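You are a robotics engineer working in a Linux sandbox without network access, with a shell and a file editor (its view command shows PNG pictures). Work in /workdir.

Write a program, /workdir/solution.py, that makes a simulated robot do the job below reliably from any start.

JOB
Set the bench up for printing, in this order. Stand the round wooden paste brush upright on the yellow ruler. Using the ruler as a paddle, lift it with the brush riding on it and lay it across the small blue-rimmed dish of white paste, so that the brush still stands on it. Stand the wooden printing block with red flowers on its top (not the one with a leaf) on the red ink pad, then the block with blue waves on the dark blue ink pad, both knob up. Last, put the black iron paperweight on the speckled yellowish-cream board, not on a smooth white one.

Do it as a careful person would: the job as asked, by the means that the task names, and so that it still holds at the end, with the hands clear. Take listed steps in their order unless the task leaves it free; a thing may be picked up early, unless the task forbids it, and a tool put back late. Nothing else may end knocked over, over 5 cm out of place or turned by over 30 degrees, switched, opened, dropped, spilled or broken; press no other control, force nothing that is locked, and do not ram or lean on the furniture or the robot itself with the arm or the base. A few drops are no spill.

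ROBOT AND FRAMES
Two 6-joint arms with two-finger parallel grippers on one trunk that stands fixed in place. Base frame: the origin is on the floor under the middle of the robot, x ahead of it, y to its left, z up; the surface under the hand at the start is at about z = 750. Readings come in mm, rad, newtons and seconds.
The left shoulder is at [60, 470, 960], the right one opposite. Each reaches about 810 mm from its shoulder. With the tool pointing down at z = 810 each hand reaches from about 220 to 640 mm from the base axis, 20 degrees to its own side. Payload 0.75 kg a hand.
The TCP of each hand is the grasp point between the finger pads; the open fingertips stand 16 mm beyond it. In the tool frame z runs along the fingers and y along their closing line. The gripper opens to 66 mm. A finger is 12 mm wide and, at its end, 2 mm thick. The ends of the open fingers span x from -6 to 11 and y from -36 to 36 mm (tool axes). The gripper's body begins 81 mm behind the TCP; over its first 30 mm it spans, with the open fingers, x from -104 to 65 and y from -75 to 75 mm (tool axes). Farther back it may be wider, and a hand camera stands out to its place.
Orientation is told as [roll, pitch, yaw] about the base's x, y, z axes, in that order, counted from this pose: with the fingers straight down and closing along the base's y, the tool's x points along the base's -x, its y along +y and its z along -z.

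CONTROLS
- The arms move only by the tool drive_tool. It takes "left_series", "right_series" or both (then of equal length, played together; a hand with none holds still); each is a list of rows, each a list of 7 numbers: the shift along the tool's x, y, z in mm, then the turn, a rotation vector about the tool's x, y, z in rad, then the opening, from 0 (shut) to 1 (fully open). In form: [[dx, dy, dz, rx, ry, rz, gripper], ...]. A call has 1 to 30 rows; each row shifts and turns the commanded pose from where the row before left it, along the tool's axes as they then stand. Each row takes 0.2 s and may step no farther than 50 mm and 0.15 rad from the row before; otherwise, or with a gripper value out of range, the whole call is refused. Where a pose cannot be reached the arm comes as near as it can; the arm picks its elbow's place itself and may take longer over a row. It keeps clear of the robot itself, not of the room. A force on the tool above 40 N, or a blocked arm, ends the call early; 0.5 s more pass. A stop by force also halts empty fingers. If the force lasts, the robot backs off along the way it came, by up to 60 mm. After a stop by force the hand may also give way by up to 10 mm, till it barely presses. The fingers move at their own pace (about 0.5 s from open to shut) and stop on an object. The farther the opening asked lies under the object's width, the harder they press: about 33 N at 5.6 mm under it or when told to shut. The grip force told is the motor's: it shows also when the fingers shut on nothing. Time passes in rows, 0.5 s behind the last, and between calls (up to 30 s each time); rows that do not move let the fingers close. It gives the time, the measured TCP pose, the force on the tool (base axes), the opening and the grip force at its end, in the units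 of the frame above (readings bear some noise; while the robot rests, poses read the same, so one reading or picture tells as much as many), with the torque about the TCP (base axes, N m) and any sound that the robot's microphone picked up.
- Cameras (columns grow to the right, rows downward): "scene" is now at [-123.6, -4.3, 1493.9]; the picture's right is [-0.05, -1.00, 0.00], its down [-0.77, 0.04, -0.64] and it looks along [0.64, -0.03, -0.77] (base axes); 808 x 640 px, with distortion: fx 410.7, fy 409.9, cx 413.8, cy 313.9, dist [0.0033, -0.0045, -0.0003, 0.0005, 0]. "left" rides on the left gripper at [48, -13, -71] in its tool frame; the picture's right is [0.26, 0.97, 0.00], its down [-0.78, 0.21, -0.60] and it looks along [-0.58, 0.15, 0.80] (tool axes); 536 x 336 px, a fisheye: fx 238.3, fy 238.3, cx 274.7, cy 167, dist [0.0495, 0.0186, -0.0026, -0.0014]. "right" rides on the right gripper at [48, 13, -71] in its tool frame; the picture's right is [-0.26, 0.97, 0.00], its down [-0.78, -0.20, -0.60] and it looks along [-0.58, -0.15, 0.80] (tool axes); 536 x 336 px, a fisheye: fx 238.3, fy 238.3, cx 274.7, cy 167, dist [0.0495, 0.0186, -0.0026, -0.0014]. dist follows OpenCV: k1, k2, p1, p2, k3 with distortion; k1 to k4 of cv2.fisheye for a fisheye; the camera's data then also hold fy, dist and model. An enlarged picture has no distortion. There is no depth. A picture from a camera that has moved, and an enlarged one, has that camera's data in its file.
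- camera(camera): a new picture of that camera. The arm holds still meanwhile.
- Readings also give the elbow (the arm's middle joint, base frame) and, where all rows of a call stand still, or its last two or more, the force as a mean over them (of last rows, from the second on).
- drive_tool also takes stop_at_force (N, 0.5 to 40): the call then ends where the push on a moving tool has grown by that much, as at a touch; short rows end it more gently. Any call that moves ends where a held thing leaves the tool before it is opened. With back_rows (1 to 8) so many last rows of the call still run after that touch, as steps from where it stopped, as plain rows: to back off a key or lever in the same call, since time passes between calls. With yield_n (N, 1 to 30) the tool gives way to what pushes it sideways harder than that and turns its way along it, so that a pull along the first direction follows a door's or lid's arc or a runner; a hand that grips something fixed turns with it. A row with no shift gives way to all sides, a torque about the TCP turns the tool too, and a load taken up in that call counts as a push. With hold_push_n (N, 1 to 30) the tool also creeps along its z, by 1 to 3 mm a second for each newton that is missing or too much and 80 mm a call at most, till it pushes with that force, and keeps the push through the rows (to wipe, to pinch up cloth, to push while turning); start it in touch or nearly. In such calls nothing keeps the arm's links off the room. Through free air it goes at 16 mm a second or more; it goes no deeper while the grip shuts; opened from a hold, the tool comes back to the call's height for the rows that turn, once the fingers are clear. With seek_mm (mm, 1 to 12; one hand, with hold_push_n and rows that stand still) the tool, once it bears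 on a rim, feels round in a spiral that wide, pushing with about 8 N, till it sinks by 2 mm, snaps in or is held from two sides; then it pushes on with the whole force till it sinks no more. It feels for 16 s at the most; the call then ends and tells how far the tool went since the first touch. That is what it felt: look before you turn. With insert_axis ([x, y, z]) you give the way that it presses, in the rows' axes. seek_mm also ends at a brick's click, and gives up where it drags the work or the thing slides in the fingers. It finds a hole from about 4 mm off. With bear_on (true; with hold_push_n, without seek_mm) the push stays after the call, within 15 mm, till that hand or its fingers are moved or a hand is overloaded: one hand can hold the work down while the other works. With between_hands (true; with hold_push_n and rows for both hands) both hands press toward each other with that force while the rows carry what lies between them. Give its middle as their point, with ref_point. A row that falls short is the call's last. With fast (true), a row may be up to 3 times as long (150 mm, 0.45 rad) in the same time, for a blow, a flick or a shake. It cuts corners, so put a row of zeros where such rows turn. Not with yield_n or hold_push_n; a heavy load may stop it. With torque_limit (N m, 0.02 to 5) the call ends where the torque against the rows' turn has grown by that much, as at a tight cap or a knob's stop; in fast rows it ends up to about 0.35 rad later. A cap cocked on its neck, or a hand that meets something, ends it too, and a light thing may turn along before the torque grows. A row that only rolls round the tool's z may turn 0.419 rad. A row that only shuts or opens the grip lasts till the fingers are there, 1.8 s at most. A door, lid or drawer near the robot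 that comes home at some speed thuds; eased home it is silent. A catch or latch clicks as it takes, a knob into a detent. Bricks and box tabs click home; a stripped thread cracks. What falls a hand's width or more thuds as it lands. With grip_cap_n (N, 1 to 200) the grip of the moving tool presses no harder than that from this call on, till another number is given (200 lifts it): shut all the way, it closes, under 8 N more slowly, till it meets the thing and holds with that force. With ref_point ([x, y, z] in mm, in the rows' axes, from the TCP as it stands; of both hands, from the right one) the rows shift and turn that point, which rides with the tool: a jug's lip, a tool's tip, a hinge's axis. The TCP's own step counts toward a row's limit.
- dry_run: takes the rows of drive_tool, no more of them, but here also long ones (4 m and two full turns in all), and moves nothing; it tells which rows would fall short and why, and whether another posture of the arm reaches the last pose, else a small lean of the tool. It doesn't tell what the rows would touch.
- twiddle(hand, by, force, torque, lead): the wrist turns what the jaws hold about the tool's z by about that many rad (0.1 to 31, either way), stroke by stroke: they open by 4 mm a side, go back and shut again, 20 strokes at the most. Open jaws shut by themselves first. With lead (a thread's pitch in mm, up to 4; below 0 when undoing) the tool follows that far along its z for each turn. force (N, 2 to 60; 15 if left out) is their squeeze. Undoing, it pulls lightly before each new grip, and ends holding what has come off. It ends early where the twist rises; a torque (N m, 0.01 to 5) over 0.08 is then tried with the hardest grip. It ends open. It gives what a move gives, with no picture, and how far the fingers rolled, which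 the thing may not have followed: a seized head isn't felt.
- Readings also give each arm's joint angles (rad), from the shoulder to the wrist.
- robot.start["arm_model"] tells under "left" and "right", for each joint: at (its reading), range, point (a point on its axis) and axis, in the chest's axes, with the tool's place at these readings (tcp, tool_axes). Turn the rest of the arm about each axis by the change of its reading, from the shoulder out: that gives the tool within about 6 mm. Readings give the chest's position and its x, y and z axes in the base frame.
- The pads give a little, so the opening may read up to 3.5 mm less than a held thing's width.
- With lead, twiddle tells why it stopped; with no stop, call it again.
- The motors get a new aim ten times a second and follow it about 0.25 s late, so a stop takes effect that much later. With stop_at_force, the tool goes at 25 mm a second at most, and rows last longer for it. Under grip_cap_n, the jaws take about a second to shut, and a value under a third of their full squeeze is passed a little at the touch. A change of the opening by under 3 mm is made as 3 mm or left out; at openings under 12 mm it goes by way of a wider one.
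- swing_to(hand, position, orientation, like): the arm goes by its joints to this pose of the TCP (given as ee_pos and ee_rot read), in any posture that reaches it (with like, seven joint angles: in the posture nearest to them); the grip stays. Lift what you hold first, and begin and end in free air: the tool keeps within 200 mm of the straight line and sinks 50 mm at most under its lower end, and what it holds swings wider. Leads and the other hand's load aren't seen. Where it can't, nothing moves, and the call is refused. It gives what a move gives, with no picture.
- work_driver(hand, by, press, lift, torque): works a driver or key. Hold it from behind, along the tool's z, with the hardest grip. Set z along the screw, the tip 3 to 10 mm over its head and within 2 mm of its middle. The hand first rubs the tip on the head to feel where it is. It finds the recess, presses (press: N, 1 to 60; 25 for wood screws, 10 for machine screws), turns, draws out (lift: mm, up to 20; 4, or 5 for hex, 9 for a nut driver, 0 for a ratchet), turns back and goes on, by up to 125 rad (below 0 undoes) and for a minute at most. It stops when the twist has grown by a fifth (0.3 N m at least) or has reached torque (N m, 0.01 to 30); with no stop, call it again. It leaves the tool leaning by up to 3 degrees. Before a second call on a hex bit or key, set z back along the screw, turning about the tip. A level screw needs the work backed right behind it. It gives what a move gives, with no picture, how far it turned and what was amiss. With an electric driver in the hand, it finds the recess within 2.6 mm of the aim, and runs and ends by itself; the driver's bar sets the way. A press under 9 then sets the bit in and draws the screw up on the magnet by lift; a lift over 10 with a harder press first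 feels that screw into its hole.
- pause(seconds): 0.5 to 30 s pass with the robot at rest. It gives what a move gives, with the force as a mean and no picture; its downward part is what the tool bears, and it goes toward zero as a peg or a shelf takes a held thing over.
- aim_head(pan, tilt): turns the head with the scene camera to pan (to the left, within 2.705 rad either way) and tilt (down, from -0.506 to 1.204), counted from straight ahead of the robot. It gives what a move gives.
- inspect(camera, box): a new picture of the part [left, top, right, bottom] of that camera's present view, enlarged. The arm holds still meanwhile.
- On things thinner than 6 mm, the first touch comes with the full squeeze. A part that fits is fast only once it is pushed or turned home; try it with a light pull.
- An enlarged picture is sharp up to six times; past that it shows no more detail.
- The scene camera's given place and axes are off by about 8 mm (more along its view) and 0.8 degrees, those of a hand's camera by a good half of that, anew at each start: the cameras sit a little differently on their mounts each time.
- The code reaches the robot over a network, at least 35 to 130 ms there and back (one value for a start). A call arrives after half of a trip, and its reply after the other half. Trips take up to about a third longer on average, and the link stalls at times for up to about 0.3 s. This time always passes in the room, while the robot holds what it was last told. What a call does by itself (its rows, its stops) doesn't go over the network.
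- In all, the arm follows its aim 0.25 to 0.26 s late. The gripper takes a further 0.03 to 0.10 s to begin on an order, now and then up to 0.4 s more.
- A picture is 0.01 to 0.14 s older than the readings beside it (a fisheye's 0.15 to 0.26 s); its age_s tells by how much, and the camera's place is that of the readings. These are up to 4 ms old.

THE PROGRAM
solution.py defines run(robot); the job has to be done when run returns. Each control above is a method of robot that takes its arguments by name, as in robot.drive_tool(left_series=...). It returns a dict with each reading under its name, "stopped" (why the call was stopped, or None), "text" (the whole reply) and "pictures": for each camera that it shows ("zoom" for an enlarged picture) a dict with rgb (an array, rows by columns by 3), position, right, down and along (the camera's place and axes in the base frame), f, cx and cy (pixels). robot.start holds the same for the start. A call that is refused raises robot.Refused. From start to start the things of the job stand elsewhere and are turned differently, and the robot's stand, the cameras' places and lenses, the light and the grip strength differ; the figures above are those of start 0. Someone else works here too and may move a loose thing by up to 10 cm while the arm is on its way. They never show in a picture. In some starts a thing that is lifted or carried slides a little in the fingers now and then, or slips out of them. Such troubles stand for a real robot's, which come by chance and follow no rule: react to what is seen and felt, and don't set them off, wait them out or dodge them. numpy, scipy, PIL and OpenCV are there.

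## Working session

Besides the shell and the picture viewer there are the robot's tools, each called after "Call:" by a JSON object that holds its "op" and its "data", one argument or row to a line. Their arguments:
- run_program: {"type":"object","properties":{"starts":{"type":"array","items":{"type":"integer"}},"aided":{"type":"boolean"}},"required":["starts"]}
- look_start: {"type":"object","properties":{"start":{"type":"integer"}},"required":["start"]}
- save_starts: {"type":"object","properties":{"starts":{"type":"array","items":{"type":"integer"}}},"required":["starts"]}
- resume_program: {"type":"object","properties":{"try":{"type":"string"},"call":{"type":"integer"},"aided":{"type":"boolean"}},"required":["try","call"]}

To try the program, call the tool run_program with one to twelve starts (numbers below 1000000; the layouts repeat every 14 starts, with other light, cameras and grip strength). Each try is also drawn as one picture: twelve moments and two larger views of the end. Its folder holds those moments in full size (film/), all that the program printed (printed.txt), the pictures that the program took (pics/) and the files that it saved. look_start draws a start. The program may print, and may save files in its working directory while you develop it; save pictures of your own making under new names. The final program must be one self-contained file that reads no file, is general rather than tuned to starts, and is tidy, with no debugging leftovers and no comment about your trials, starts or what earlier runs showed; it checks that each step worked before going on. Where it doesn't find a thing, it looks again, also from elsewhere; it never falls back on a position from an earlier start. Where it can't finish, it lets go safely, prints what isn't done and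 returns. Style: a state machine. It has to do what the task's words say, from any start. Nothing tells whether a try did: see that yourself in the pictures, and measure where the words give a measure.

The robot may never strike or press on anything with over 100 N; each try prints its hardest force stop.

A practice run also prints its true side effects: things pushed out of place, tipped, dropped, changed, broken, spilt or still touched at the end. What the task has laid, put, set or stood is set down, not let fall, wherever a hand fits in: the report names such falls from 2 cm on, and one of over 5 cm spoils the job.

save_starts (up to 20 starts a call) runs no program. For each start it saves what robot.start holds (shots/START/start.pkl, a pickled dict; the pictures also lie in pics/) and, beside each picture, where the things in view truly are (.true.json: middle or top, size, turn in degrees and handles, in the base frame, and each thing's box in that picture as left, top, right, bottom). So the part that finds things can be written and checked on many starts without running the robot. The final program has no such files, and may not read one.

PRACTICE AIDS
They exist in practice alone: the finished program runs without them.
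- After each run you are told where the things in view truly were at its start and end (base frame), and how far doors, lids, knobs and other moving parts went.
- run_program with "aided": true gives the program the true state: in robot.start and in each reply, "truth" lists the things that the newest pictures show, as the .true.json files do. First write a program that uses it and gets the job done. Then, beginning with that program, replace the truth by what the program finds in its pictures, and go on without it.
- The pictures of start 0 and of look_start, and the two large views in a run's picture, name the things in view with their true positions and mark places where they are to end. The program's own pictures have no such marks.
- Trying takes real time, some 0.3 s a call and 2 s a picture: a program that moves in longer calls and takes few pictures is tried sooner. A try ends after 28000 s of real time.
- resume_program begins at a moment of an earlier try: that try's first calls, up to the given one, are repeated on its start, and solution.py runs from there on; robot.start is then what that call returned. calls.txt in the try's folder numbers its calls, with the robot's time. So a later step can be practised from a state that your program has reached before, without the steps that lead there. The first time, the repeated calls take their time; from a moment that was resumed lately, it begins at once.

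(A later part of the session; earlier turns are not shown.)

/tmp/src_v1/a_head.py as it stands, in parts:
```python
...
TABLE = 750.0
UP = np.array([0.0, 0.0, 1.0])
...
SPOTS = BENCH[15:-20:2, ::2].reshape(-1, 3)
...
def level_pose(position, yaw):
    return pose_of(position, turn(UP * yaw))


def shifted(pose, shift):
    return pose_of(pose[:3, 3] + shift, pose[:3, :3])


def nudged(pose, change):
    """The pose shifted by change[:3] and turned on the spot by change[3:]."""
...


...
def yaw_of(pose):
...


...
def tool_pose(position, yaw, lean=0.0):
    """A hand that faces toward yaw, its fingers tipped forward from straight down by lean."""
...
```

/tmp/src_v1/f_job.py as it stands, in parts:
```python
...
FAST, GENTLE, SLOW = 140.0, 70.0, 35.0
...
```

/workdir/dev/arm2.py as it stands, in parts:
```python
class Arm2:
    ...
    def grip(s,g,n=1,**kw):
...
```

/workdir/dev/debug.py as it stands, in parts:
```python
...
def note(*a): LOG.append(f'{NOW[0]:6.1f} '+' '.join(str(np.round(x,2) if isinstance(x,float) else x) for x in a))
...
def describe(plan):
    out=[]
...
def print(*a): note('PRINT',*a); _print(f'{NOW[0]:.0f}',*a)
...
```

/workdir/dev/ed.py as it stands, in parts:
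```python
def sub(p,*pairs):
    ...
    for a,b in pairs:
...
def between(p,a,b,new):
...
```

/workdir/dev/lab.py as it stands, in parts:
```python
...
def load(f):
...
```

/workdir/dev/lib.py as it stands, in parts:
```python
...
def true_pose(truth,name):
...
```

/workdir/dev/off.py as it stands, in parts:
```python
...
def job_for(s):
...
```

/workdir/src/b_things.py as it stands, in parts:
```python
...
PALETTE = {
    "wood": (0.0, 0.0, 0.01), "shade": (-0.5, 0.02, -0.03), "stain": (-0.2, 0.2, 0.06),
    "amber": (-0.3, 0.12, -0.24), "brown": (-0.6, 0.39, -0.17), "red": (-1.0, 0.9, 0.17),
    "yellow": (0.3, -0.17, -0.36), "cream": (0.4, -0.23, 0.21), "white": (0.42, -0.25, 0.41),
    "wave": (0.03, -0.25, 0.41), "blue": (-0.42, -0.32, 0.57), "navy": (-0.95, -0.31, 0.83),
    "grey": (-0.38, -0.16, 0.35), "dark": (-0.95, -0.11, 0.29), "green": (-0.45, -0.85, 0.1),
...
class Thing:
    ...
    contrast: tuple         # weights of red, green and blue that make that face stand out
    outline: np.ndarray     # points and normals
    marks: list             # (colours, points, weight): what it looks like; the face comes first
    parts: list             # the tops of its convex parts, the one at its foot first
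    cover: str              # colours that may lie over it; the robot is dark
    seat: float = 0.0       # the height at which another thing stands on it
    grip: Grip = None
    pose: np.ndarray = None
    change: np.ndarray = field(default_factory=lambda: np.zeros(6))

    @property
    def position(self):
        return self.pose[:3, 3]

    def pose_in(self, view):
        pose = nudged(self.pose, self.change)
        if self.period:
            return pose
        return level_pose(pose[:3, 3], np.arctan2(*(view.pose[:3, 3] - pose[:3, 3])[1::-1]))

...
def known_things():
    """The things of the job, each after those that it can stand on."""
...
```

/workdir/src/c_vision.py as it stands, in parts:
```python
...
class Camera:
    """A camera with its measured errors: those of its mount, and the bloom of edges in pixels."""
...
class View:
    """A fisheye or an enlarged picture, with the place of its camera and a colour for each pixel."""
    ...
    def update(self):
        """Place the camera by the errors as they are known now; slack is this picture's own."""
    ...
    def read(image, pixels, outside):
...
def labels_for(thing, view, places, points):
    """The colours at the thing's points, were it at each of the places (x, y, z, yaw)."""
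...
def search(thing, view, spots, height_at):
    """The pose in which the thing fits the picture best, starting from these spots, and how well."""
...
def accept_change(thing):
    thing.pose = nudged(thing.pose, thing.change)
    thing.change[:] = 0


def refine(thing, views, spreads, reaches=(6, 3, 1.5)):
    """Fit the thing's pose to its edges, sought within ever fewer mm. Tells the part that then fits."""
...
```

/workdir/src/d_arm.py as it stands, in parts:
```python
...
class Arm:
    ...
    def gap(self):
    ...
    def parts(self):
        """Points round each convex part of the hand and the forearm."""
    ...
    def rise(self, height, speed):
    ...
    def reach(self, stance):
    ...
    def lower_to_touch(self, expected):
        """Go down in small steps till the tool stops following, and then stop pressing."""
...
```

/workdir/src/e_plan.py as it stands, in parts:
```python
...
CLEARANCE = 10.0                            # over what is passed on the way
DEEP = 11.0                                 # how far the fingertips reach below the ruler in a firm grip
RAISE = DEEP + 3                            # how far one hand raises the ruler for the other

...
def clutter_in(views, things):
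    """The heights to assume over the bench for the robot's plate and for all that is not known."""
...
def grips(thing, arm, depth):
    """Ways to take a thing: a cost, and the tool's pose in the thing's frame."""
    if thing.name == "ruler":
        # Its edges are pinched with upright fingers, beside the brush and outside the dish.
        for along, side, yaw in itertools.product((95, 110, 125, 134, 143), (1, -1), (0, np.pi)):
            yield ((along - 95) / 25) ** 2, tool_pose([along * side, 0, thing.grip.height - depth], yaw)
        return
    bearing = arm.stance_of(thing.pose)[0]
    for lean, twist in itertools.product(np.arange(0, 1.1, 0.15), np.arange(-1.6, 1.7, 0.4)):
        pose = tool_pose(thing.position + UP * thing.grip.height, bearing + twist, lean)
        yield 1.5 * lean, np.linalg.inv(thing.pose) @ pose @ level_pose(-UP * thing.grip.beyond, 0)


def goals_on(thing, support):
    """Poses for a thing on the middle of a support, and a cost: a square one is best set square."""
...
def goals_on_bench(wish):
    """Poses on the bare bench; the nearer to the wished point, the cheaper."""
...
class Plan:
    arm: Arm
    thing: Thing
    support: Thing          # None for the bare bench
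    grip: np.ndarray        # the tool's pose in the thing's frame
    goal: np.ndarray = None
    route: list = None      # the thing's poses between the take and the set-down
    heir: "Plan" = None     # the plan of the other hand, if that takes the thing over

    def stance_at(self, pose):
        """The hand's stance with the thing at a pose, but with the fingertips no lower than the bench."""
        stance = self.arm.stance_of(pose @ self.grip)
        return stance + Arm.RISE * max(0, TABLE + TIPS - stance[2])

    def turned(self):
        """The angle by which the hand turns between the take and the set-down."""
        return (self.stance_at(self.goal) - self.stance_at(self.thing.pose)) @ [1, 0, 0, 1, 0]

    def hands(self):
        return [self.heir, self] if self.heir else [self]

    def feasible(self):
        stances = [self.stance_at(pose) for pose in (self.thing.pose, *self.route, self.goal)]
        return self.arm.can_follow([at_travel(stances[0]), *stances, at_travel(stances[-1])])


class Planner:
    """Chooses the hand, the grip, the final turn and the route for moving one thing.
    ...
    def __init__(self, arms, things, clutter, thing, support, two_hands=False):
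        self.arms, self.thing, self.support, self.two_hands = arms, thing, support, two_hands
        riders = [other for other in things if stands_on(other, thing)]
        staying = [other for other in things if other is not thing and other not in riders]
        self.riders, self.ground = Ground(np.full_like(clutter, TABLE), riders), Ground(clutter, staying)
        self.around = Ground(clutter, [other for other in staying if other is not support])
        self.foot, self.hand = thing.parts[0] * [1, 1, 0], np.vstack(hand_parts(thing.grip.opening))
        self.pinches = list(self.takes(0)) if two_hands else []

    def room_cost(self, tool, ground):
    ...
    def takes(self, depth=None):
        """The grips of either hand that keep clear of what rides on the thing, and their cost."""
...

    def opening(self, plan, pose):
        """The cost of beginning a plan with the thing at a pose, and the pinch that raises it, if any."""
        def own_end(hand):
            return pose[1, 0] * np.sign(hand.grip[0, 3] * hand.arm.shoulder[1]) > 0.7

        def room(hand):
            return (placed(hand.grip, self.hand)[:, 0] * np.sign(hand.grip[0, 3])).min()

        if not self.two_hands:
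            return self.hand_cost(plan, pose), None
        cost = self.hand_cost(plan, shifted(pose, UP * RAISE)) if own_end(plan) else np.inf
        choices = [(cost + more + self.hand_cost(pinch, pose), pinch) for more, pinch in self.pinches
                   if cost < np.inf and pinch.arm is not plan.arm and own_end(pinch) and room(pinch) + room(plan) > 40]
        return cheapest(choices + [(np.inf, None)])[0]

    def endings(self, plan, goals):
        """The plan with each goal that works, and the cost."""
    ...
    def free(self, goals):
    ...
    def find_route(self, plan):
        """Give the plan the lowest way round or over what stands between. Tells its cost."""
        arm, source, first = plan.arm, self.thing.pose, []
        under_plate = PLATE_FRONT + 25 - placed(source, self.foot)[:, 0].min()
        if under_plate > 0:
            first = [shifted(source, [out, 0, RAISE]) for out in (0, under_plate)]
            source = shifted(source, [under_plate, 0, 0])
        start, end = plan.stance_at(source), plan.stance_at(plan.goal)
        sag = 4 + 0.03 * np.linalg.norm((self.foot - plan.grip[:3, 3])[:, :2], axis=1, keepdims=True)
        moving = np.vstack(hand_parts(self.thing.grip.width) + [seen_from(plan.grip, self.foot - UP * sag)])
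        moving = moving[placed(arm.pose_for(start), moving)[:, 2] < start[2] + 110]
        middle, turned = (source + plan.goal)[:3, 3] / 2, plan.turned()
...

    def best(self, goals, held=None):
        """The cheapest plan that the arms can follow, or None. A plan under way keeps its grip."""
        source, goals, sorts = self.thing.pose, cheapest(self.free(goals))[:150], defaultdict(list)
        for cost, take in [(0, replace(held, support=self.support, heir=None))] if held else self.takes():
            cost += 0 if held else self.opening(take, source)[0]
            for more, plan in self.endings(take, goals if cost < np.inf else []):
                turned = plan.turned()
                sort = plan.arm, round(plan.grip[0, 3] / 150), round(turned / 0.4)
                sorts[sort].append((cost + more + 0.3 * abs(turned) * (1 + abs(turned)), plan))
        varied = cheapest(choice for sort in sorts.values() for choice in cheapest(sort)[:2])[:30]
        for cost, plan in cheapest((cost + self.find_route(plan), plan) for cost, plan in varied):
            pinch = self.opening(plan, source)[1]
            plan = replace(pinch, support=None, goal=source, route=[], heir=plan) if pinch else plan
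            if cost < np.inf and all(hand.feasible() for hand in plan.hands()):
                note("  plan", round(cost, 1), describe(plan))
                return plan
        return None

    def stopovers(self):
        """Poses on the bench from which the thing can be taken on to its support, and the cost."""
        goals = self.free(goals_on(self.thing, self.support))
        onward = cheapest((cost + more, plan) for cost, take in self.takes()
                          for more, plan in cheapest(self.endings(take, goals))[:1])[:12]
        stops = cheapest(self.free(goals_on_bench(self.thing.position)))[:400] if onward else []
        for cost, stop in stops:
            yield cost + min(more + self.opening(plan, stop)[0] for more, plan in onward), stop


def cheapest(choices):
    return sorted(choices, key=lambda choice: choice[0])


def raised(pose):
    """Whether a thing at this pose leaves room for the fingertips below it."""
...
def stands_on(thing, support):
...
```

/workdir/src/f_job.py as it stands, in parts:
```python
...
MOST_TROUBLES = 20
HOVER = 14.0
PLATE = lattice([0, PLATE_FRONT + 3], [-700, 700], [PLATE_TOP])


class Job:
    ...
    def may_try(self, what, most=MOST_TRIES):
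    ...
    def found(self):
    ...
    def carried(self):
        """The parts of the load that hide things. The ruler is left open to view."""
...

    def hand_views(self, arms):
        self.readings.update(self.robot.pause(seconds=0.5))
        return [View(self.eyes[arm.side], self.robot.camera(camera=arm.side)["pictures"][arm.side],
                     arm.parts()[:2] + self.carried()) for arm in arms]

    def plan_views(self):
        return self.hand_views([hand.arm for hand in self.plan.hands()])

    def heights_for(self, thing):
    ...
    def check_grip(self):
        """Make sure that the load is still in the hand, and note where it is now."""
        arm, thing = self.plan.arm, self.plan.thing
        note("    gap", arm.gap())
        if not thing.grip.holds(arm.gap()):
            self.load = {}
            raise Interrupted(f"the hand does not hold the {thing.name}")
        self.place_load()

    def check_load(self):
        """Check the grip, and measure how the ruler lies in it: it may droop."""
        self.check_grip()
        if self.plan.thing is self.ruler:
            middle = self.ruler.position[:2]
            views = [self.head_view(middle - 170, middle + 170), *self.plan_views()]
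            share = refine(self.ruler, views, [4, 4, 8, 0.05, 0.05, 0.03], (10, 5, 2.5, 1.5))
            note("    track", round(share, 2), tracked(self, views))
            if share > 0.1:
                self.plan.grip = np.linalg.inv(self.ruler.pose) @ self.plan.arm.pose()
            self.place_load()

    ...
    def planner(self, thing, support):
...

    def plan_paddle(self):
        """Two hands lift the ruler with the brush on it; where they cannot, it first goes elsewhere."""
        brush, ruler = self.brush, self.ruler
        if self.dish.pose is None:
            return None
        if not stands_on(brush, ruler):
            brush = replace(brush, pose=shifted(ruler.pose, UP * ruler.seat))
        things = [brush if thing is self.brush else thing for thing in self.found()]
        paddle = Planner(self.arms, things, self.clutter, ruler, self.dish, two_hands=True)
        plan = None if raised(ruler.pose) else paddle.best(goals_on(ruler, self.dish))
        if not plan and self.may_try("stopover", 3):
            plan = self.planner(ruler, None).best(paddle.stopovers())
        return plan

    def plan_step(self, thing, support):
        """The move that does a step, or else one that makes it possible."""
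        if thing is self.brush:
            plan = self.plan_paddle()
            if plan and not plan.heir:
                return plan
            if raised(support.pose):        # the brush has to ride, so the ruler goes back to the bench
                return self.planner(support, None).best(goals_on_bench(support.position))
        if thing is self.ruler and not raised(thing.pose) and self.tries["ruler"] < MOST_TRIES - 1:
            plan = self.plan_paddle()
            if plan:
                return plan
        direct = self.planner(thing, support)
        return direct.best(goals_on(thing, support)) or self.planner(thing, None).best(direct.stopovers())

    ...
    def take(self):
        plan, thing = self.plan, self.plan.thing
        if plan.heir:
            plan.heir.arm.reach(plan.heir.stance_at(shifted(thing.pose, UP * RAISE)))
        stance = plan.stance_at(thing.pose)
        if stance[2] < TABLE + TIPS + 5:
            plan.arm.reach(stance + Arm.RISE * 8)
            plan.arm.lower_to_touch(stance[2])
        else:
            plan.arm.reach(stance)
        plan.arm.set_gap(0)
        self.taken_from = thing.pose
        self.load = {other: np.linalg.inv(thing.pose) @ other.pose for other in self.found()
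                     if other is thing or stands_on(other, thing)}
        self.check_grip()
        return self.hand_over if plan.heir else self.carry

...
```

```bash
cd /workdir/dev && cat ed.py && cat t16.py | head -60 && cat > /tmp/e1.py <<'EOF'
from ed import *
sub('../src/e_plan.py',
('''DEEP = 11.0                                 # how far the fingertips reach below the ruler in a firm grip
''','''DEEP = 12.0                                 # how far the fingertips reach below the ruler in a firm grip
LEVER = 90.0                                # how far from its middle the tips alone hold the loaded ruler
'''),
('''        # Its edges are pinched with upright fingers, beside the brush and outside the dish.
        for along, side, yaw in itertools.product((95, 110, 125, 134, 143), (1, -1), (0, np.pi)):
            yield ((along - 95) / 25) ** 2, tool_pose([along * side, 0, thing.grip.height - depth], yaw)
''','''        # Its edges are pinched with upright fingers; the shallower the grip, the less leverage it bears.
        for along, side, yaw in itertools.product((30, 62, 72, 86, 98, 112, 125, 134, 143), (1, -1), (0, np.pi)):
            strain = (along - 95) / 25 if depth else (along - 30) / 25
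            yield strain ** 2, tool_pose([along * side, 0, thing.grip.height - depth], yaw)
'''),
('''        self.pinches = list(self.takes(0)) if two_hands else []
''','''        self.pinches = [pair for pair in self.takes(0) if two_hands and abs(pair[1].grip[0, 3]) < LEVER]
'''),
('room(pinch) + room(plan) > 40]','room(pinch) + room(plan) > 30]'))
EOF
PYTHONPATH=. python /tmp/e1.py && time python off.py
```

```text
def sub(p,*pairs):
    p='/workdir/src/'+p; s=open(p).read()
    for a,b in pairs:
        assert s.count(a)==1,(p,a,s.count(a)); s=s.replace(a,b)
    open(p,'w').write(s)
def between(p,a,b,new):
    p='/workdir/src/'+p; s=open(p).read(); i=s.index(a); j=s.index(b,i) if b else len(s); open(p,'w').write(s[:i]+new+s[j:])
from lib import *
from rec import view_of
T={t.name:t for t in known_things()}; ru,br=T['ruler'],T['brush']
def own(self,view): return self.pose@nudged(np.eye(4),self.change)
Thing.pose_in=own
def accept_change(t): t.pose=own(t,0); t.change[:]=0
res=defaultdict(list)
for f in sorted(glob.glob('/workdir/runs/01[34]_*/rec.pkl')):
    for r in pickle.load(open(f,'rb')):
        if r['tag']!='track': continue
        g=np.linalg.inv(r['pose'])@r['tool']; yaw=np.round(np.arctan2(-g[0,1],g[1,1])/np.pi)*np.pi; deep=g[2,3]<10
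        t=r['truth']['ruler']; b=r['truth'].get('round paste brush'); rider=b and np.linalg.norm(np.subtract(b['centre'],t['centre'])[:2])<25
        p0=r['tool']@np.linalg.inv(tool_pose([g[0,3],0,5 if deep else 16],yaw)); br.pose=shifted(p0,UP*3)
        V=[];W=[]
        for p,l in zip(r['views'],r['labels']):
            v=view_of(p,solid(br) if rider else []); w=view_of(p,[]); w.labels=cv2.imdecode(np.frombuffer(l,np.uint8),0); W.append(w); V.append(v if p['fisheye'] is not None else w)
        for name,views,sp in [('free',W,[4,4,8,.05,.05,.03]),('fixed',W,[4,0,8,0,.05,0]),('soft',W,[4,.3,8,0,.05,.003]),('free-nomask',V,[4,4,8,0,.05,.03]),('fixed-nomask',V,[4,0,8,0,.05,0]),('soft-nomask',V,[4,.3,8,0,.05,.003])]:
            ru.pose=p0; sh=refine(ru,views,sp,(10,5,2.5,1.5))
            res[name].append((ru.position[2]+1.25-t['centre'][2],abs(np.degrees(ru.pose[2,0]))-t['tilt'],sh,len(views)))
for k,v in res.items():
    v=np.array(v); print(k,len(v),'z',np.percentile(v[:,0],[0,5,50,95,100]),'sd',v[:,0].std().round(2),'pitch',np.percentile(v[:,1],[0,5,50,95,100]),'share',np.percentile(v[:,2],[0,10,50]))
15 1 8 c35.2 ruler l lean0.00 tw2.6,2.3 s396,490 h96 n2 d143 + ruler r lean0.00 tw0.6,0.6 s502,502 d-62
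16 2 7 c15.2 ruler r lean0.00 tw0.0,0.5 s513,505 h20 n4 d-30 STOP[290. -50.] -90 | c24.3 ruler r lean0.00 tw0.7,-0.7 s367,540 h46 n3 d134 + ruler l lean0.00 tw2.7,2.7 s491,491 d-86
18 4 6 c26.8 ruler r lean0.00 tw1.2,-0.3 s359,446 h44 n3 d-143 + ruler l lean0.00 tw2.9,2.9 s580,580 d86
19 5 2 c48.1 ruler l lean0.00 tw2.6,2.9 s549,552 h47 n3 d143 + ruler r lean0.00 tw0.7,0.7 s333,333 d-86
20 6 4 c28.8 ruler r lean0.00 tw0.7,-0.3 s366,480 h62 n2 d-134 + ruler l lean0.00 tw2.6,2.6 s517,517 d86
22 8 10 c25.5 ruler r lean0.00 tw0.6,-0.6 s302,448 h44 n3 d-134 + ruler l lean0.00 tw2.5,2.5 s551,551 d86
23 9 13 c14.3 ruler r lean0.00 tw0.6,0.5 s463,453 h20 n2 d30 STOP[290. -50.] -90 | c18.7 ruler r lean0.00 tw0.7,-0.6 s367,486 h43 n2 d134 + ruler l lean0.00 tw2.7,2.7 s491,491 d-86
24 10 11 c16.9 ruler l lean0.00 tw2.5,2.6 s466,498 h47 n3 d-134 + ruler r lean0.00 tw0.6,0.6 s435,435 d72
25 11 5 c21.1 ruler r lean0.00 tw0.9,-0.7 s379,480 h45 n3 d-134 + ruler l lean0.00 tw2.7,2.7 s532,532 d86
26 12 9 c20.2 ruler l lean0.00 tw2.7,2.3 s511,545 h46 n3 d125 + ruler r lean0.00 tw0.7,0.7 s339,339 d-86
27 13 17 c16.2 ruler l lean0.00 tw-0.8,-0.5 s498,469 h39 n4 d-62 STOP[290.   0.] -90 | c12.4 ruler l lean0.00 tw2.5,1.9 s407,443 h47 n3 d-134 + ruler r lean0.00 tw0.5,0.5 s460,460 d72
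real	1m35.391s
user	1m34.817s
sys	0m0.668s
```

```bash
cd /workdir/dev && python t14.py 15 18 19 22 && grep -n "S7" lib.py | head -3
```

```text
12:S7=(15,16,18,19,20,22,23,24,25,26,27)
```

View /workdir/v/a.png

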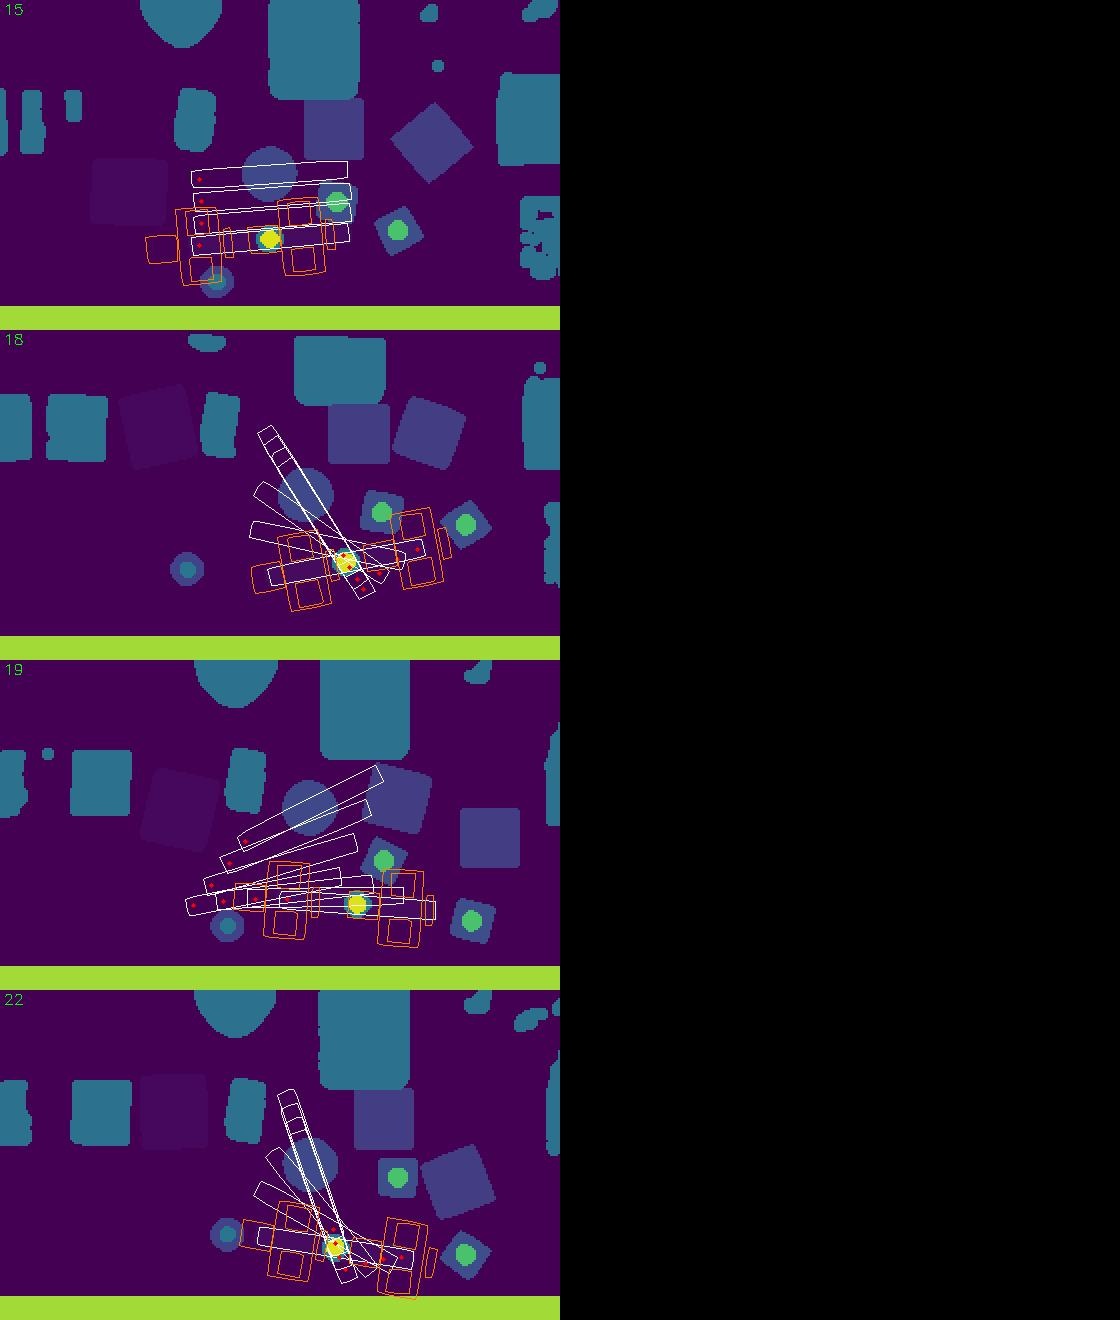

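```bash
cd /workdir/dev && cat > /tmp/e1.py <<'EOF'
from ed import *
sub('e_plan.py',
('''        arm, source, first = plan.arm, self.thing.pose, []
''','''        arm, source, first = plan.arm, plan.thing.pose, []
'''),
('''    def best(self, goals, held=None):
        """The cheapest plan that the arms can follow, or None. A plan under way keeps its grip."""
''','''    def best(self, goals, held=None, limit=np.inf):
        """The cheapest plan under the limit that the arms can follow, or None. One under way keeps its grip."""
'''),
('if cost < np.inf and all(hand.feasible()','if cost < limit and all(hand.feasible()'),
)
between('e_plan.py','    def stopovers(self):','def cheapest(','''    def stopovers(self):
        """Poses on the bench from which the thing can be taken on to its support, and the cost."""
        goals = self.free(goals_on(self.thing, self.support))
        stops = cheapest(self.free(goals_on_bench(self.thing.position)))[:400]
        for arm in self.arms:
            onward = cheapest((cost + more, plan) for cost, take in self.takes() if take.arm is arm
                              for more, plan in cheapest(self.endings(take, goals))[:1])[:10]
            choices = cheapest((cost + more + self.opening(plan, stop)[0], stop, plan)
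                               for cost, stop in stops for more, plan in onward)
            for cost, stop, plan in choices[:40]:
                if cost < np.inf:
                    yield cost + self.find_route(replace(plan, thing=replace(self.thing, pose=stop))), stop


''')
sub('f_job.py',
('''        if not stands_on(brush, ruler):
            brush = replace(brush, pose=shifted(ruler.pose, UP * ruler.seat))
''','''        limit = np.inf
        if not stands_on(brush, ruler):
            brush = replace(brush, pose=shifted(ruler.pose, UP * ruler.seat))
            limit = np.inf if self.tries["stopover"] else AWKWARD
'''),
('paddle.best(goals_on(ruler, self.dish))','paddle.best(goals_on(ruler, self.dish), limit=limit)'),
('''HOVER = 14.0
''','''HOVER = 14.0
AWKWARD = 24.0      # the cost of a plan from which on it pays to lay the bare ruler elsewhere first
'''))
EOF
PYTHONPATH=. python /tmp/e1.py && time python off.py
```

```text
15 1 26 c29.9 ruler l lean0.00 tw-0.5,-0.8 s495,469 h44 n2 d30 STOP[310.  50.] 75 | c20.6 ruler r lean0.00 tw0.2,-0.7 s446,518 h44 n3 d-134 + ruler l lean0.00 tw2.2,2.2 s433,433 d86
16 2 12 c32.4 ruler r lean0.00 tw0.0,0.5 s513,505 h20 n4 d-30 STOP[290. -50.] -90 | c24.3 ruler r lean0.00 tw0.7,-0.7 s367,540 h46 n3 d134 + ruler l lean0.00 tw2.7,2.7 s491,491 d-86
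18 4 25 c23.4 ruler r lean0.00 tw0.8,0.6 s454,472 h20 n2 d30 STOP[ 310. -100.] 90 | c19.0 ruler l lean0.00 tw2.6,2.7 s495,532 h47 n3 d143 + ruler r lean0.00 tw0.7,0.7 s397,397 d-62
19 5 21 c34.9 ruler r lean0.00 tw0.6,0.5 s425,462 h20 n2 d30 STOP[ 290. -100.] 90 | c22.2 ruler r lean0.00 tw0.8,-0.6 s330,485 h45 n3 d-134 + ruler l lean0.00 tw2.7,2.7 s536,536 d86
20 6 14 c31.4 ruler l lean0.00 tw-0.5,-0.5 s538,513 h20 n2 d62 STOP[290. -50.] 90 | c26.4 ruler r lean0.00 tw0.7,-0.3 s367,480 h62 n2 d-134 + ruler l lean0.00 tw2.7,2.7 s491,491 d86
22 8 22 c31.3 ruler r lean0.00 tw0.4,0.8 s449,457 h20 n2 d30 STOP[ 290. -100.] 105 | c35.2 ruler r lean0.00 tw-2.0,2.3 s358,463 h111 n2 d-134 + ruler l lean0.00 tw-0.1,-0.1 s543,543 d72
23 9 24 c30.2 ruler r lean0.00 tw0.6,0.5 s463,453 h20 n2 d30 STOP[290. -50.] -90 | c18.7 ruler r lean0.00 tw0.7,-0.6 s367,486 h43 n2 d134 + ruler l lean0.00 tw2.7,2.7 s491,491 d-86
24 10 10 c16.9 ruler l lean0.00 tw2.5,2.6 s466,498 h47 n3 d-134 + ruler r lean0.00 tw0.6,0.6 s435,435 d72
25 11 4 c21.1 ruler r lean0.00 tw0.9,-0.7 s379,480 h45 n3 d-134 + ruler l lean0.00 tw2.7,2.7 s532,532 d86
26 12 9 c20.2 ruler l lean0.00 tw2.7,2.3 s511,545 h46 n3 d125 + ruler r lean0.00 tw0.7,0.7 s339,339 d-86
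27 13 26 c21.7 ruler l lean0.00 tw-0.8,-0.5 s498,469 h39 n4 d-62 STOP[290.   0.] -90 | c12.4 ruler l lean0.00 tw2.5,1.9 s407,443 h47 n3 d-134 + ruler r lean0.00 tw0.5,0.5 s460,460 d72
real	3m17.528s
user	3m17.028s
sys	0m0.660s
```

```bash
cd /workdir/dev && cat > /tmp/t.py <<'EOF'
from off import *
J,log=job_for(22)
for t in J.things.values(): t.pose=true_pose(log['truth'],t.name)
J.clutter=clutter_in(J.tiles,J.found())
J.ruler.pose=level_pose([290,-100,750],np.radians(105)); J.brush.pose=shifted(J.ruler.pose,UP*3)
P=Planner(J.arms,J.found(),J.clutter,J.ruler,J.dish,True)
old=Plan.feasible
def f(s):
    r=old(s); print(r,describe(s)); return r
Plan.feasible=f
P.best(goals_on(J.ruler,J.dish)); print(LOG[-1])
goals=P.free(goals_on(J.ruler,J.dish))
for cost,take in P.takes():
    o,p=P.opening(take,J.ruler.pose); e=cheapest(P.endings(take,goals))[:1]
    if e and o<np.inf: print(take.arm.side,take.grip[0,3],round(take.grip[0,0]),round(cost,1),round(o,1),round(e[0][0],1),round(e[0][1].turned(),2),round(P.find_route(e[0][1]),1),p.grip[0,3])
EOF
PYTHONPATH=. python /tmp/t.py
```

```text
Traceback (most recent call last):
  File "/tmp/t.py", line 1, in <module>
    from off import *
  File "/workdir/dev/off.py", line 1, in <module>
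    from lib import *
  File "/workdir/dev/lib.py", line 2, in <module>
    exec(compile(''.join(open(f).read() for f in sorted(glob.glob('/workdir/src/*.py'))+['/workdir/dev/debug.py']),'src','exec')); print=_print
    ~~~~^^^^^^^^^^^^^^^^^^^^^^^^^^^^^^^^^^^^^^^^^^^^^^^^^^^^^^^^^^^^^^^^^^^^^^^^^^^^^^^^^^^^^^^^^^^^^^^^^^^^^^^^^^^^^^^^^^^^^^^^^
  File "src", line 13, in <module>
ModuleNotFoundError: No module named 'cv2'
```

```bash
cd /workdir/dev && echo $PYTHONPATH; cp /tmp/t.py tmp.py; python tmp.py
```

```text
True ruler r lean0.00 tw-2.0,2.3 s358,463 h111 n2 d-134
True ruler r lean0.00 tw-2.0,2.3 s358,463 h111 n2 d-134 + ruler l lean0.00 tw-0.1,-0.1 s543,543 d72
   0.0   plan 35.2 ruler r lean0.00 tw-2.0,2.3 s358,463 h111 n2 d-134 + ruler l lean0.00 tw-0.1,-0.1 s543,543 d72
right -125.0 1 1.4 8.7 0.7 4.61 17.0 86.0
right -134.0 1 2.4 7.3 0.7 4.61 17.1 72.0
right -143.0 1 3.7 9.8 0.7 4.61 17.1 62.0
```

```bash
cd /workdir/dev && cat > tmp.py <<'EOF'
from ed import *
sub('e_plan.py',
('''    heir: "Plan" = None     # the plan of the other hand, if that takes the thing over
''','''    heir: "Plan" = None     # the plan of the other hand, if that takes the thing over
    cost: float = 0.0
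'''),
('''    def hands(self):
''','''    def turn_cost(self):
        return 0.3 * abs(self.turned()) * (1 + abs(self.turned()))

    def hands(self):
'''),
('''    def opening(self, plan, pose):
        """The cost of beginning a plan with the thing at a pose, and the pinch that raises it, if any."""
        def own_end(hand):
''','''    def opening(self, plan):
        """The cost of beginning a plan, and the pinch that raises the thing for it, if any."""
        pose = plan.thing.pose

        def own_end(hand):
'''),
('self.opening(take, source)[0]','self.opening(take)[0]'),
('self.opening(plan, source)[1]','self.opening(plan)[1]'),
('''                turned = plan.turned()
                sort = plan.arm, round(plan.grip[0, 3] / 150), round(turned / 0.4)
                sorts[sort].append((cost + more + 0.3 * abs(turned) * (1 + abs(turned)), plan))
''','''                sort = plan.arm, round(plan.grip[0, 3] / 150), round(plan.turned() / 0.4)
                sorts[sort].append((cost + more + plan.turn_cost(), plan))
'''),
('''                return plan
        return None
''','''                return replace(plan, cost=cost)
        return None
'''))
between('e_plan.py','    def stopovers(self):','def cheapest(','''    def stopovers(self):
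        """Poses on the bench from which the thing can be taken on to its support, and the whole cost."""
        goals = self.free(goals_on(self.thing, self.support))
        stops = cheapest(self.free(goals_on_bench(self.thing.position)))[:400]
        for arm in self.arms:
            onward = cheapest((cost + more, plan) for cost, take in self.takes() if take.arm is arm
                              for more, plan in cheapest(self.endings(take, goals))[:1])[:10]
            plans = [(cost + more, replace(plan, thing=replace(self.thing, pose=stop)))
                     for cost, stop in stops for more, plan in onward]
            plans = cheapest((cost + self.opening(plan)[0] + plan.turn_cost(), plan) for cost, plan in plans)
            yield from ((cost + self.find_route(plan), plan.thing.pose) for cost, plan in plans[:40] if cost < np.inf)


''')
between('f_job.py','    def plan_paddle(self):','    def plan_step(','''    def plan_paddle(self):
        """Two hands lift the ruler with the brush on it, unless it is better laid elsewhere first."""
        brush, ruler = self.brush, self.ruler
        if self.dish.pose is None:
            return None
        bare = not stands_on(brush, ruler)
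        if bare:
            brush = replace(brush, pose=shifted(ruler.pose, UP * ruler.seat))
        things = [brush if thing is self.brush else thing for thing in self.found()]
        paddle = Planner(self.arms, things, self.clutter, ruler, self.dish, two_hands=True)
        plan = None if raised(ruler.pose) else paddle.best(goals_on(ruler, self.dish))
        if (bare or not plan) and self.may_try("stopover", 3):
            plan = self.planner(ruler, None).best(paddle.stopovers(), limit=plan.cost if plan else np.inf) or plan
        return plan

''')
sub('f_job.py',('''AWKWARD = 24.0      # the cost of a plan from which on it pays to lay the bare ruler elsewhere first
''',''))
EOF
python tmp.py && time python off.py
```

```text
15 1 42 c27.1 ruler l lean0.00 tw-0.5,-0.8 s495,511 h44 n2 d30 STOP[310.   0.] 75 | c20.4 ruler r lean0.00 tw0.3,-0.7 s403,518 h44 n3 d-134 + ruler l lean0.00 tw2.3,2.3 s473,473 d86
16 2 22 c28.6 ruler r lean0.00 tw0.0,0.5 s513,505 h20 n4 d-30 STOP[290. -50.] -90 | c24.3 ruler r lean0.00 tw0.7,-0.7 s367,540 h46 n3 d134 + ruler l lean0.00 tw2.7,2.7 s491,491 d-86
18 4 36 c23.5 ruler r lean0.00 tw0.8,0.6 s454,472 h20 n2 d30 STOP[ 310. -100.] 90 | c19.0 ruler l lean0.00 tw2.6,2.7 s495,532 h47 n3 d143 + ruler r lean0.00 tw0.7,0.7 s397,397 d-62
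19 5 37 c30.0 ruler r lean0.00 tw0.6,0.5 s425,462 h20 n2 d30 STOP[ 290. -100.] 90 | c22.2 ruler r lean0.00 tw0.8,-0.6 s330,485 h45 n3 d-134 + ruler l lean0.00 tw2.7,2.7 s536,536 d86
20 6 13 c28.8 ruler r lean0.00 tw0.7,-0.3 s366,480 h62 n2 d-134 + ruler l lean0.00 tw2.6,2.6 s517,517 d86
22 8 26 c25.5 ruler r lean0.00 tw0.6,-0.6 s302,448 h44 n3 d-134 + ruler l lean0.00 tw2.5,2.5 s551,551 d86
23 9 36 c25.6 ruler r lean0.00 tw0.6,0.5 s463,453 h20 n2 d30 STOP[290. -50.] -90 | c18.7 ruler r lean0.00 tw0.7,-0.6 s367,486 h43 n2 d134 + ruler l lean0.00 tw2.7,2.7 s491,491 d-86
24 10 24 c16.9 ruler l lean0.00 tw2.5,2.6 s466,498 h47 n3 d-134 + ruler r lean0.00 tw0.6,0.6 s435,435 d72
25 11 18 c21.1 ruler r lean0.00 tw0.9,-0.7 s379,480 h45 n3 d-134 + ruler l lean0.00 tw2.7,2.7 s532,532 d86
26 12 19 c20.2 ruler l lean0.00 tw2.7,2.3 s511,545 h46 n3 d125 + ruler r lean0.00 tw0.7,0.7 s339,339 d-86
27 13 39 c21.8 ruler l lean0.00 tw-0.8,-0.5 s498,469 h39 n4 d-62 STOP[290.   0.] -90 | c12.4 ruler l lean0.00 tw2.5,1.9 s407,443 h47 n3 d-134 + ruler r lean0.00 tw0.5,0.5 s460,460 d72
real	5m15.849s
user	5m15.362s
sys	0m0.628s
```

```bash
cd /workdir/dev && cat > tmp.py <<'EOF'
from ed import *
sub('f_job.py',
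('''        if (bare or not plan) and self.may_try("stopover", 3):
            plan = self.planner(ruler, None).best(paddle.stopovers(), limit=plan.cost if plan else np.inf) or plan
        return plan
''','''        if (bare or not plan) and self.tries["stopover"] < 3:
            stopover = self.planner(ruler, None).best(paddle.stopovers(), limit=plan.cost if plan else np.inf)
            self.tries["stopover"] += bool(stopover)
            return stopover or plan
        return plan
'''),
('''    def hand_views(self, arms):
        self.readings.update(self.robot.pause(seconds=0.5))
        return [View(self.eyes[arm.side], self.robot.camera(camera=arm.side)["pictures"][arm.side],
                     arm.parts()[:2] + self.carried()) for arm in arms]

    def plan_views(self):
        return self.hand_views([hand.arm for hand in self.plan.hands()])
''','''    def hand_views(self, arms, hide_fingers=True):
        self.readings.update(self.robot.pause(seconds=0.5))
        return [View(self.eyes[arm.side], self.robot.camera(camera=arm.side)["pictures"][arm.side],
                     self.carried() + (arm.parts()[:2] if hide_fingers else [])) for arm in arms]

    def plan_views(self, hide_fingers=True):
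        return self.hand_views([hand.arm for hand in self.plan.hands()], hide_fingers)
'''),
('''middle + 170), *self.plan_views()]
            share = refine(self.ruler, views, [4, 4, 8, 0.05, 0.05, 0.03], (10, 5, 2.5, 1.5))
''','''middle + 170), *self.plan_views(hide_fingers=False)]
            share = refine(self.ruler, views, [4, 4, 8, 0, 0.05, 0.03], (10, 5, 2.5, 1.5))
'''),
('''            plan.arm.lower_to_touch(stance[2])
        else:
            plan.arm.reach(stance)
''','''            plan.arm.lower_to_touch(stance[2])
            plan.arm.rise(-2, SLOW)         # the tips stay on the bench while they close
        else:
            plan.arm.reach(stance)
'''),
('''        note("    gap", arm.gap())
''','''        note("    gap", arm.gap(), arm.read("finger_force"))
'''))
sub('b_things.py',('''        pose = nudged(self.pose, self.change)
''','''        pose = self.pose @ nudged(np.eye(4), self.change)
'''),
('''    change: np.ndarray = field(default_factory=lambda: np.zeros(6))
''','''    change: np.ndarray = field(default_factory=lambda: np.zeros(6))     # of the pose, while it is fitted
'''))
sub('c_vision.py',('''    thing.pose = nudged(thing.pose, thing.change)
''','''    thing.pose = thing.pose @ nudged(np.eye(4), thing.change)
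'''))
EOF
python tmp.py; cd ..; grep -E "unseen|wave" runs/014_start110/log.txt | head -20; ls runs/014_start110/pics | head -20; cat dev/lg.sh
```

```text
   5.2     locate wave block 0.79 0.42 32 3 [-4.9 -3.1  0. ]
 120.0     unseen wave block 0.74
 120.0     unseen wave block 0.75
 260.9     unseen wave block 0.75
 260.9     locate wave block 0.95 0.86 31 0 [ 1.4 -0.9  0. ]
 283.1       e wave block 48 3
 299.7       e wave block 49 4
 321.1     unseen wave block 0.74
 435.5     unseen wave block 0.74
 435.5     locate wave block 0.95 0.86 31 0 [ 2.2 -1.2  0. ]
 467.4       e wave block 2 3
 518.3       e wave block 57 2
 532.6     unseen wave block 0.74
 647.0     unseen wave block 0.74
 647.0     locate wave block 0.95 0.72 30 1 [ 1.5 -0.9  0. ]
 663.0       e wave block 66 3
 679.1       e wave block 53 4
 701.0     unseen wave block 0.75
 814.5     unseen wave block 0.74
 814.5     locate wave block 0.95 0.75 29 1 [ 1.5 -0.7  0. ]
000_left.json
000_left.png
000_right.json
000_right.png
000_scene.json
000_scene.png
005_scene.json
005_scene.png
006_zoom.json
006_zoom.png
007_zoom.json
007_zoom.png
008_zoom.json
008_zoom.png
015_left.json
015_left.png
020_left.json
020_left.png
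025_left.json
025_left.png
#!/bin/bash
# short log of runs: lg.sh NNN [pattern]
for d in /workdir/runs/$1*; do echo "== $d"; grep -E "${2:-STEP|plan|PRINT|STOP|DRY|fit}" $d/log.txt | cut -c1-${3:-200}; done
```

```bash
cd /workdir; python - <<'EOF'
import cv2,glob
fs=sorted(glob.glob('runs/014_start110/pics/*zoom.png'))
print(len(fs)); im=cv2.imread(fs[3]); print(im.shape); cv2.imwrite('v/a.png',im)
EOF
grep -h "wave block" runs/014_start*/log.txt | grep locate | awk '{print $5}' | sort | uniq -c; grep -h "unseen" runs/01[134]_start*/log.txt | awk '{$1="";print}' | sort | uniq -c
```

```text
86
(641, 808, 3)
      1 0.78
      1 0.79
      4 0.8
      1 0.82
      6 0.88
      6 0.89
      9 0.9
     13 0.91
     29 0.92
     33 0.93
      4 0.94
      4 0.95
      2  unseen brush 0.59
      1  unseen brush 0.64
      3  unseen wave block 0.54
      6  unseen wave block 0.74
      3  unseen wave block 0.75
      2  unseen wave block 0.76
```

View /workdir/v/a.png

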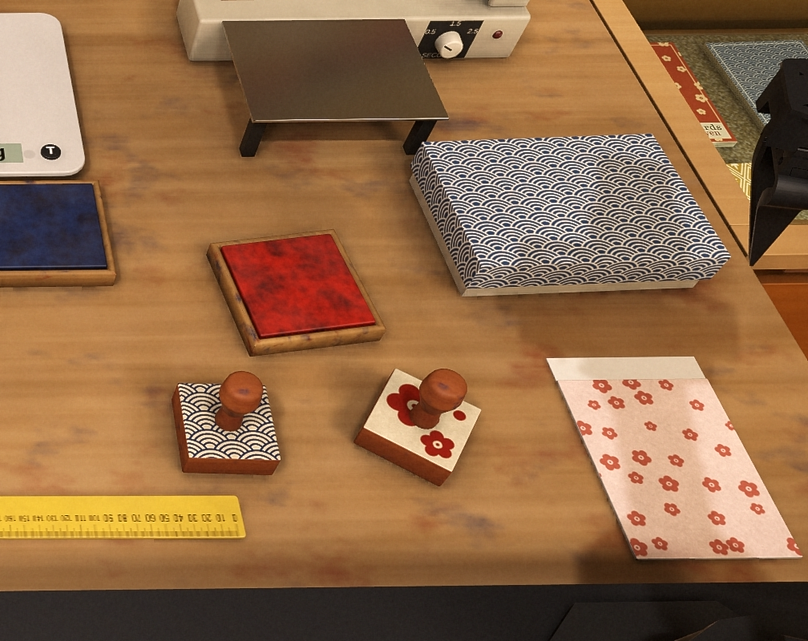

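```bash
cd /workdir/dev; cat lib.py; cat > tmp.py <<'EOF'
from lib import *
import json
T={t.name:t for t in known_things()}; w=T['wave block']
def pic(f):
    j=json.load(open(f.replace('.png','.json'))); j['rgb']=cv2.imread(f)[...,::-1].copy(); return j
for d in sorted(glob.glob('/workdir/runs/01[14]_start*')):
    fs=sorted(glob.glob(d+'/pics/*zoom.png'))[:3]
    V=[View(Camera('scene'),pic(f)) for f in fs]
    (pose,sc),v=max(((search(w,v,SPOTS,lambda p:np.full(len(p),TABLE)),v) for v in V),key=lambda p:p[0][1])
    pl=np.array([[*pose[:3,3],yaw_of(pose)]]); out=[]
    for names,pts,wt in w.marks:
        c=Counter(np.array(list(PALETTE))[labels_for(w,v,pl,pts)[0]].tolist()); out.append(' '.join(f'{k}{n}' for k,n in c.most_common(4)))
    print(d[-12:],round(sc,2),' | '.join(out))
EOF
python tmp.py
```

```text
import glob,pickle,time,sys
exec(compile(''.join(open(f).read() for f in sorted(glob.glob('/workdir/src/*.py'))+['/workdir/dev/debug.py']),'src','exec')); print=_print
np.set_printoptions(precision=2,suppress=True,linewidth=200)
def unpack(p):
    q=dict(p); q['rgb']=cv2.imdecode(np.frombuffer(p['jpg'],np.uint8),1)[...,::-1].copy(); return q
TN={'dish':'dish of rice paste','red pad':'red pigment pad','blue pad':'indigo pigment pad','cream board':'rough cream art board','ruler':'ruler','flower block':'plum printing block','wave block':'wave printing block','paperweight':'iron paperweight','brush':'round paste brush'}
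def true_pose(truth,name):
    t=[t for t in truth if t['name']==TN[name]]
    if not t: return None
    t=t[0]; return level_pose([*t['centre'][:2],t['foot_top_z'][0]],np.radians(t['yaw']))
LC=np.array([(200,160,100),(120,95,60),(210,130,110),(255,150,0),(130,50,10),(255,0,0),(255,255,0),(240,255,170),(255,255,255),(0,255,255),(0,120,255),(0,0,160),(128,128,128),(30,30,30),(0,160,0),(255,0,255)],np.uint8)
S7=(15,16,18,19,20,22,23,24,25,26,27)
s/011_start0 0.94 wave31 grey10 brown7 stain1 | shade13 wood7 brown7 stain1 | brown7 stain2 | brown9 grey9 wave5 shade1
s/011_start1 0.91 wave35 brown7 grey5 dark1 | wood14 brown7 shade6 stain1 | stain5 brown4 | brown9 wave6 grey5 shade3
/011_start10 0.92 wave36 brown11 grey2 | brown10 wood10 shade7 stain1 | brown6 stain3 | brown16 wave5 grey2 amber1
/011_start11 0.92 wave31 grey9 brown6 stain3 | wood14 brown7 shade5 amber1 | stain5 brown4 | brown14 wave7 grey2 shade1
s/011_start2 0.91 wave33 brown8 grey5 white1 | wood12 brown9 shade7 | brown6 stain3 | brown14 wave8 grey1 shade1
s/011_start3 0.88 wave34 brown7 grey4 dark2 | wood15 brown6 shade5 amber2 | brown6 stain3 | grey8 brown7 wave4 shade3
s/011_start4 0.92 wave32 grey7 brown7 stain2 | wood15 brown8 shade5 | brown6 stain3 | grey11 brown10 wave2 shade1
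s/011_start5 0.94 wave34 grey7 brown7 dark1 | wood15 brown8 shade5 | brown6 stain3 | brown10 wave8 grey5 wood1
s/011_start6 0.94 wave30 grey9 brown7 dark2 | shade11 wood9 brown8 | brown6 stain3 | brown10 wave10 grey4
s/011_start7 0.91 wave31 grey9 brown7 shade1 | wood16 brown6 shade5 stain1 | brown6 stain3 | brown9 wave7 grey5 shade2
s/011_start8 0.93 wave32 brown8 grey7 stain2 | shade15 brown9 wood4 | brown5 stain4 | brown15 wave6 grey3
s/011_start9 0.91 wave30 grey9 brown8 stain1 | wood12 brown9 shade7 | brown6 stain2 amber1 | brown15 wave6 grey3
014_start100 0.92 wave34 brown7 grey5 stain3 | shade10 brown9 wood9 | brown8 stain1 | brown15 wave8 grey1
014_start101 0.93 wave37 brown7 grey3 stain1 | wood13 brown8 shade7 | brown8 stain1 | brown9 grey8 wave6 shade1
014_start102 0.92 wave36 brown7 grey4 stain2 | wood14 brown8 shade5 stain1 | brown5 stain4 | brown9 wave8 grey5 shade2
014_start103 0.94 wave35 brown7 grey6 stain1 | wood14 brown7 shade6 stain1 | brown8 stain1 | brown9 wave7 grey7 amber1
014_start104 0.9 wave32 grey9 brown7 stain1 | wood13 brown7 shade6 amber1 | brown5 stain3 amber1 | brown9 grey9 wave3 wood2
014_start105 0.79 wave30 brown8 white6 grey2 | wood14 brown8 shade6 | brown5 stain4 | brown9 wave6 shade4 grey3
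014_start106 0.92 wave33 brown9 grey6 white1 | brown12 wood9 shade4 stain3 | brown6 stain3 | wave11 brown8 grey3 shade2
014_start107 0.93 wave22 blue11 grey7 brown6 | wood13 brown9 shade6 | brown6 stain3 | brown15 wave6 blue2 grey1
014_start108 0.93 wave33 brown11 grey5 | brown11 wood9 shade7 stain1 | brown7 stain2 | brown16 wave5 grey3
014_start109 0.89 wave35 brown7 grey3 stain3 | wood14 brown7 shade5 amber1 | brown5 stain4 | brown13 wave7 shade2 grey2
014_start110 0.74 wave23 white10 brown8 stain5 | wood14 brown10 shade4 | brown5 stain4 | brown14 wave6 stain2 grey1
014_start111 0.88 wave35 brown8 grey5 stain1 | wood11 shade8 brown8 stain1 | brown6 stain2 amber1 | brown11 wave8 stain2 shade2
```

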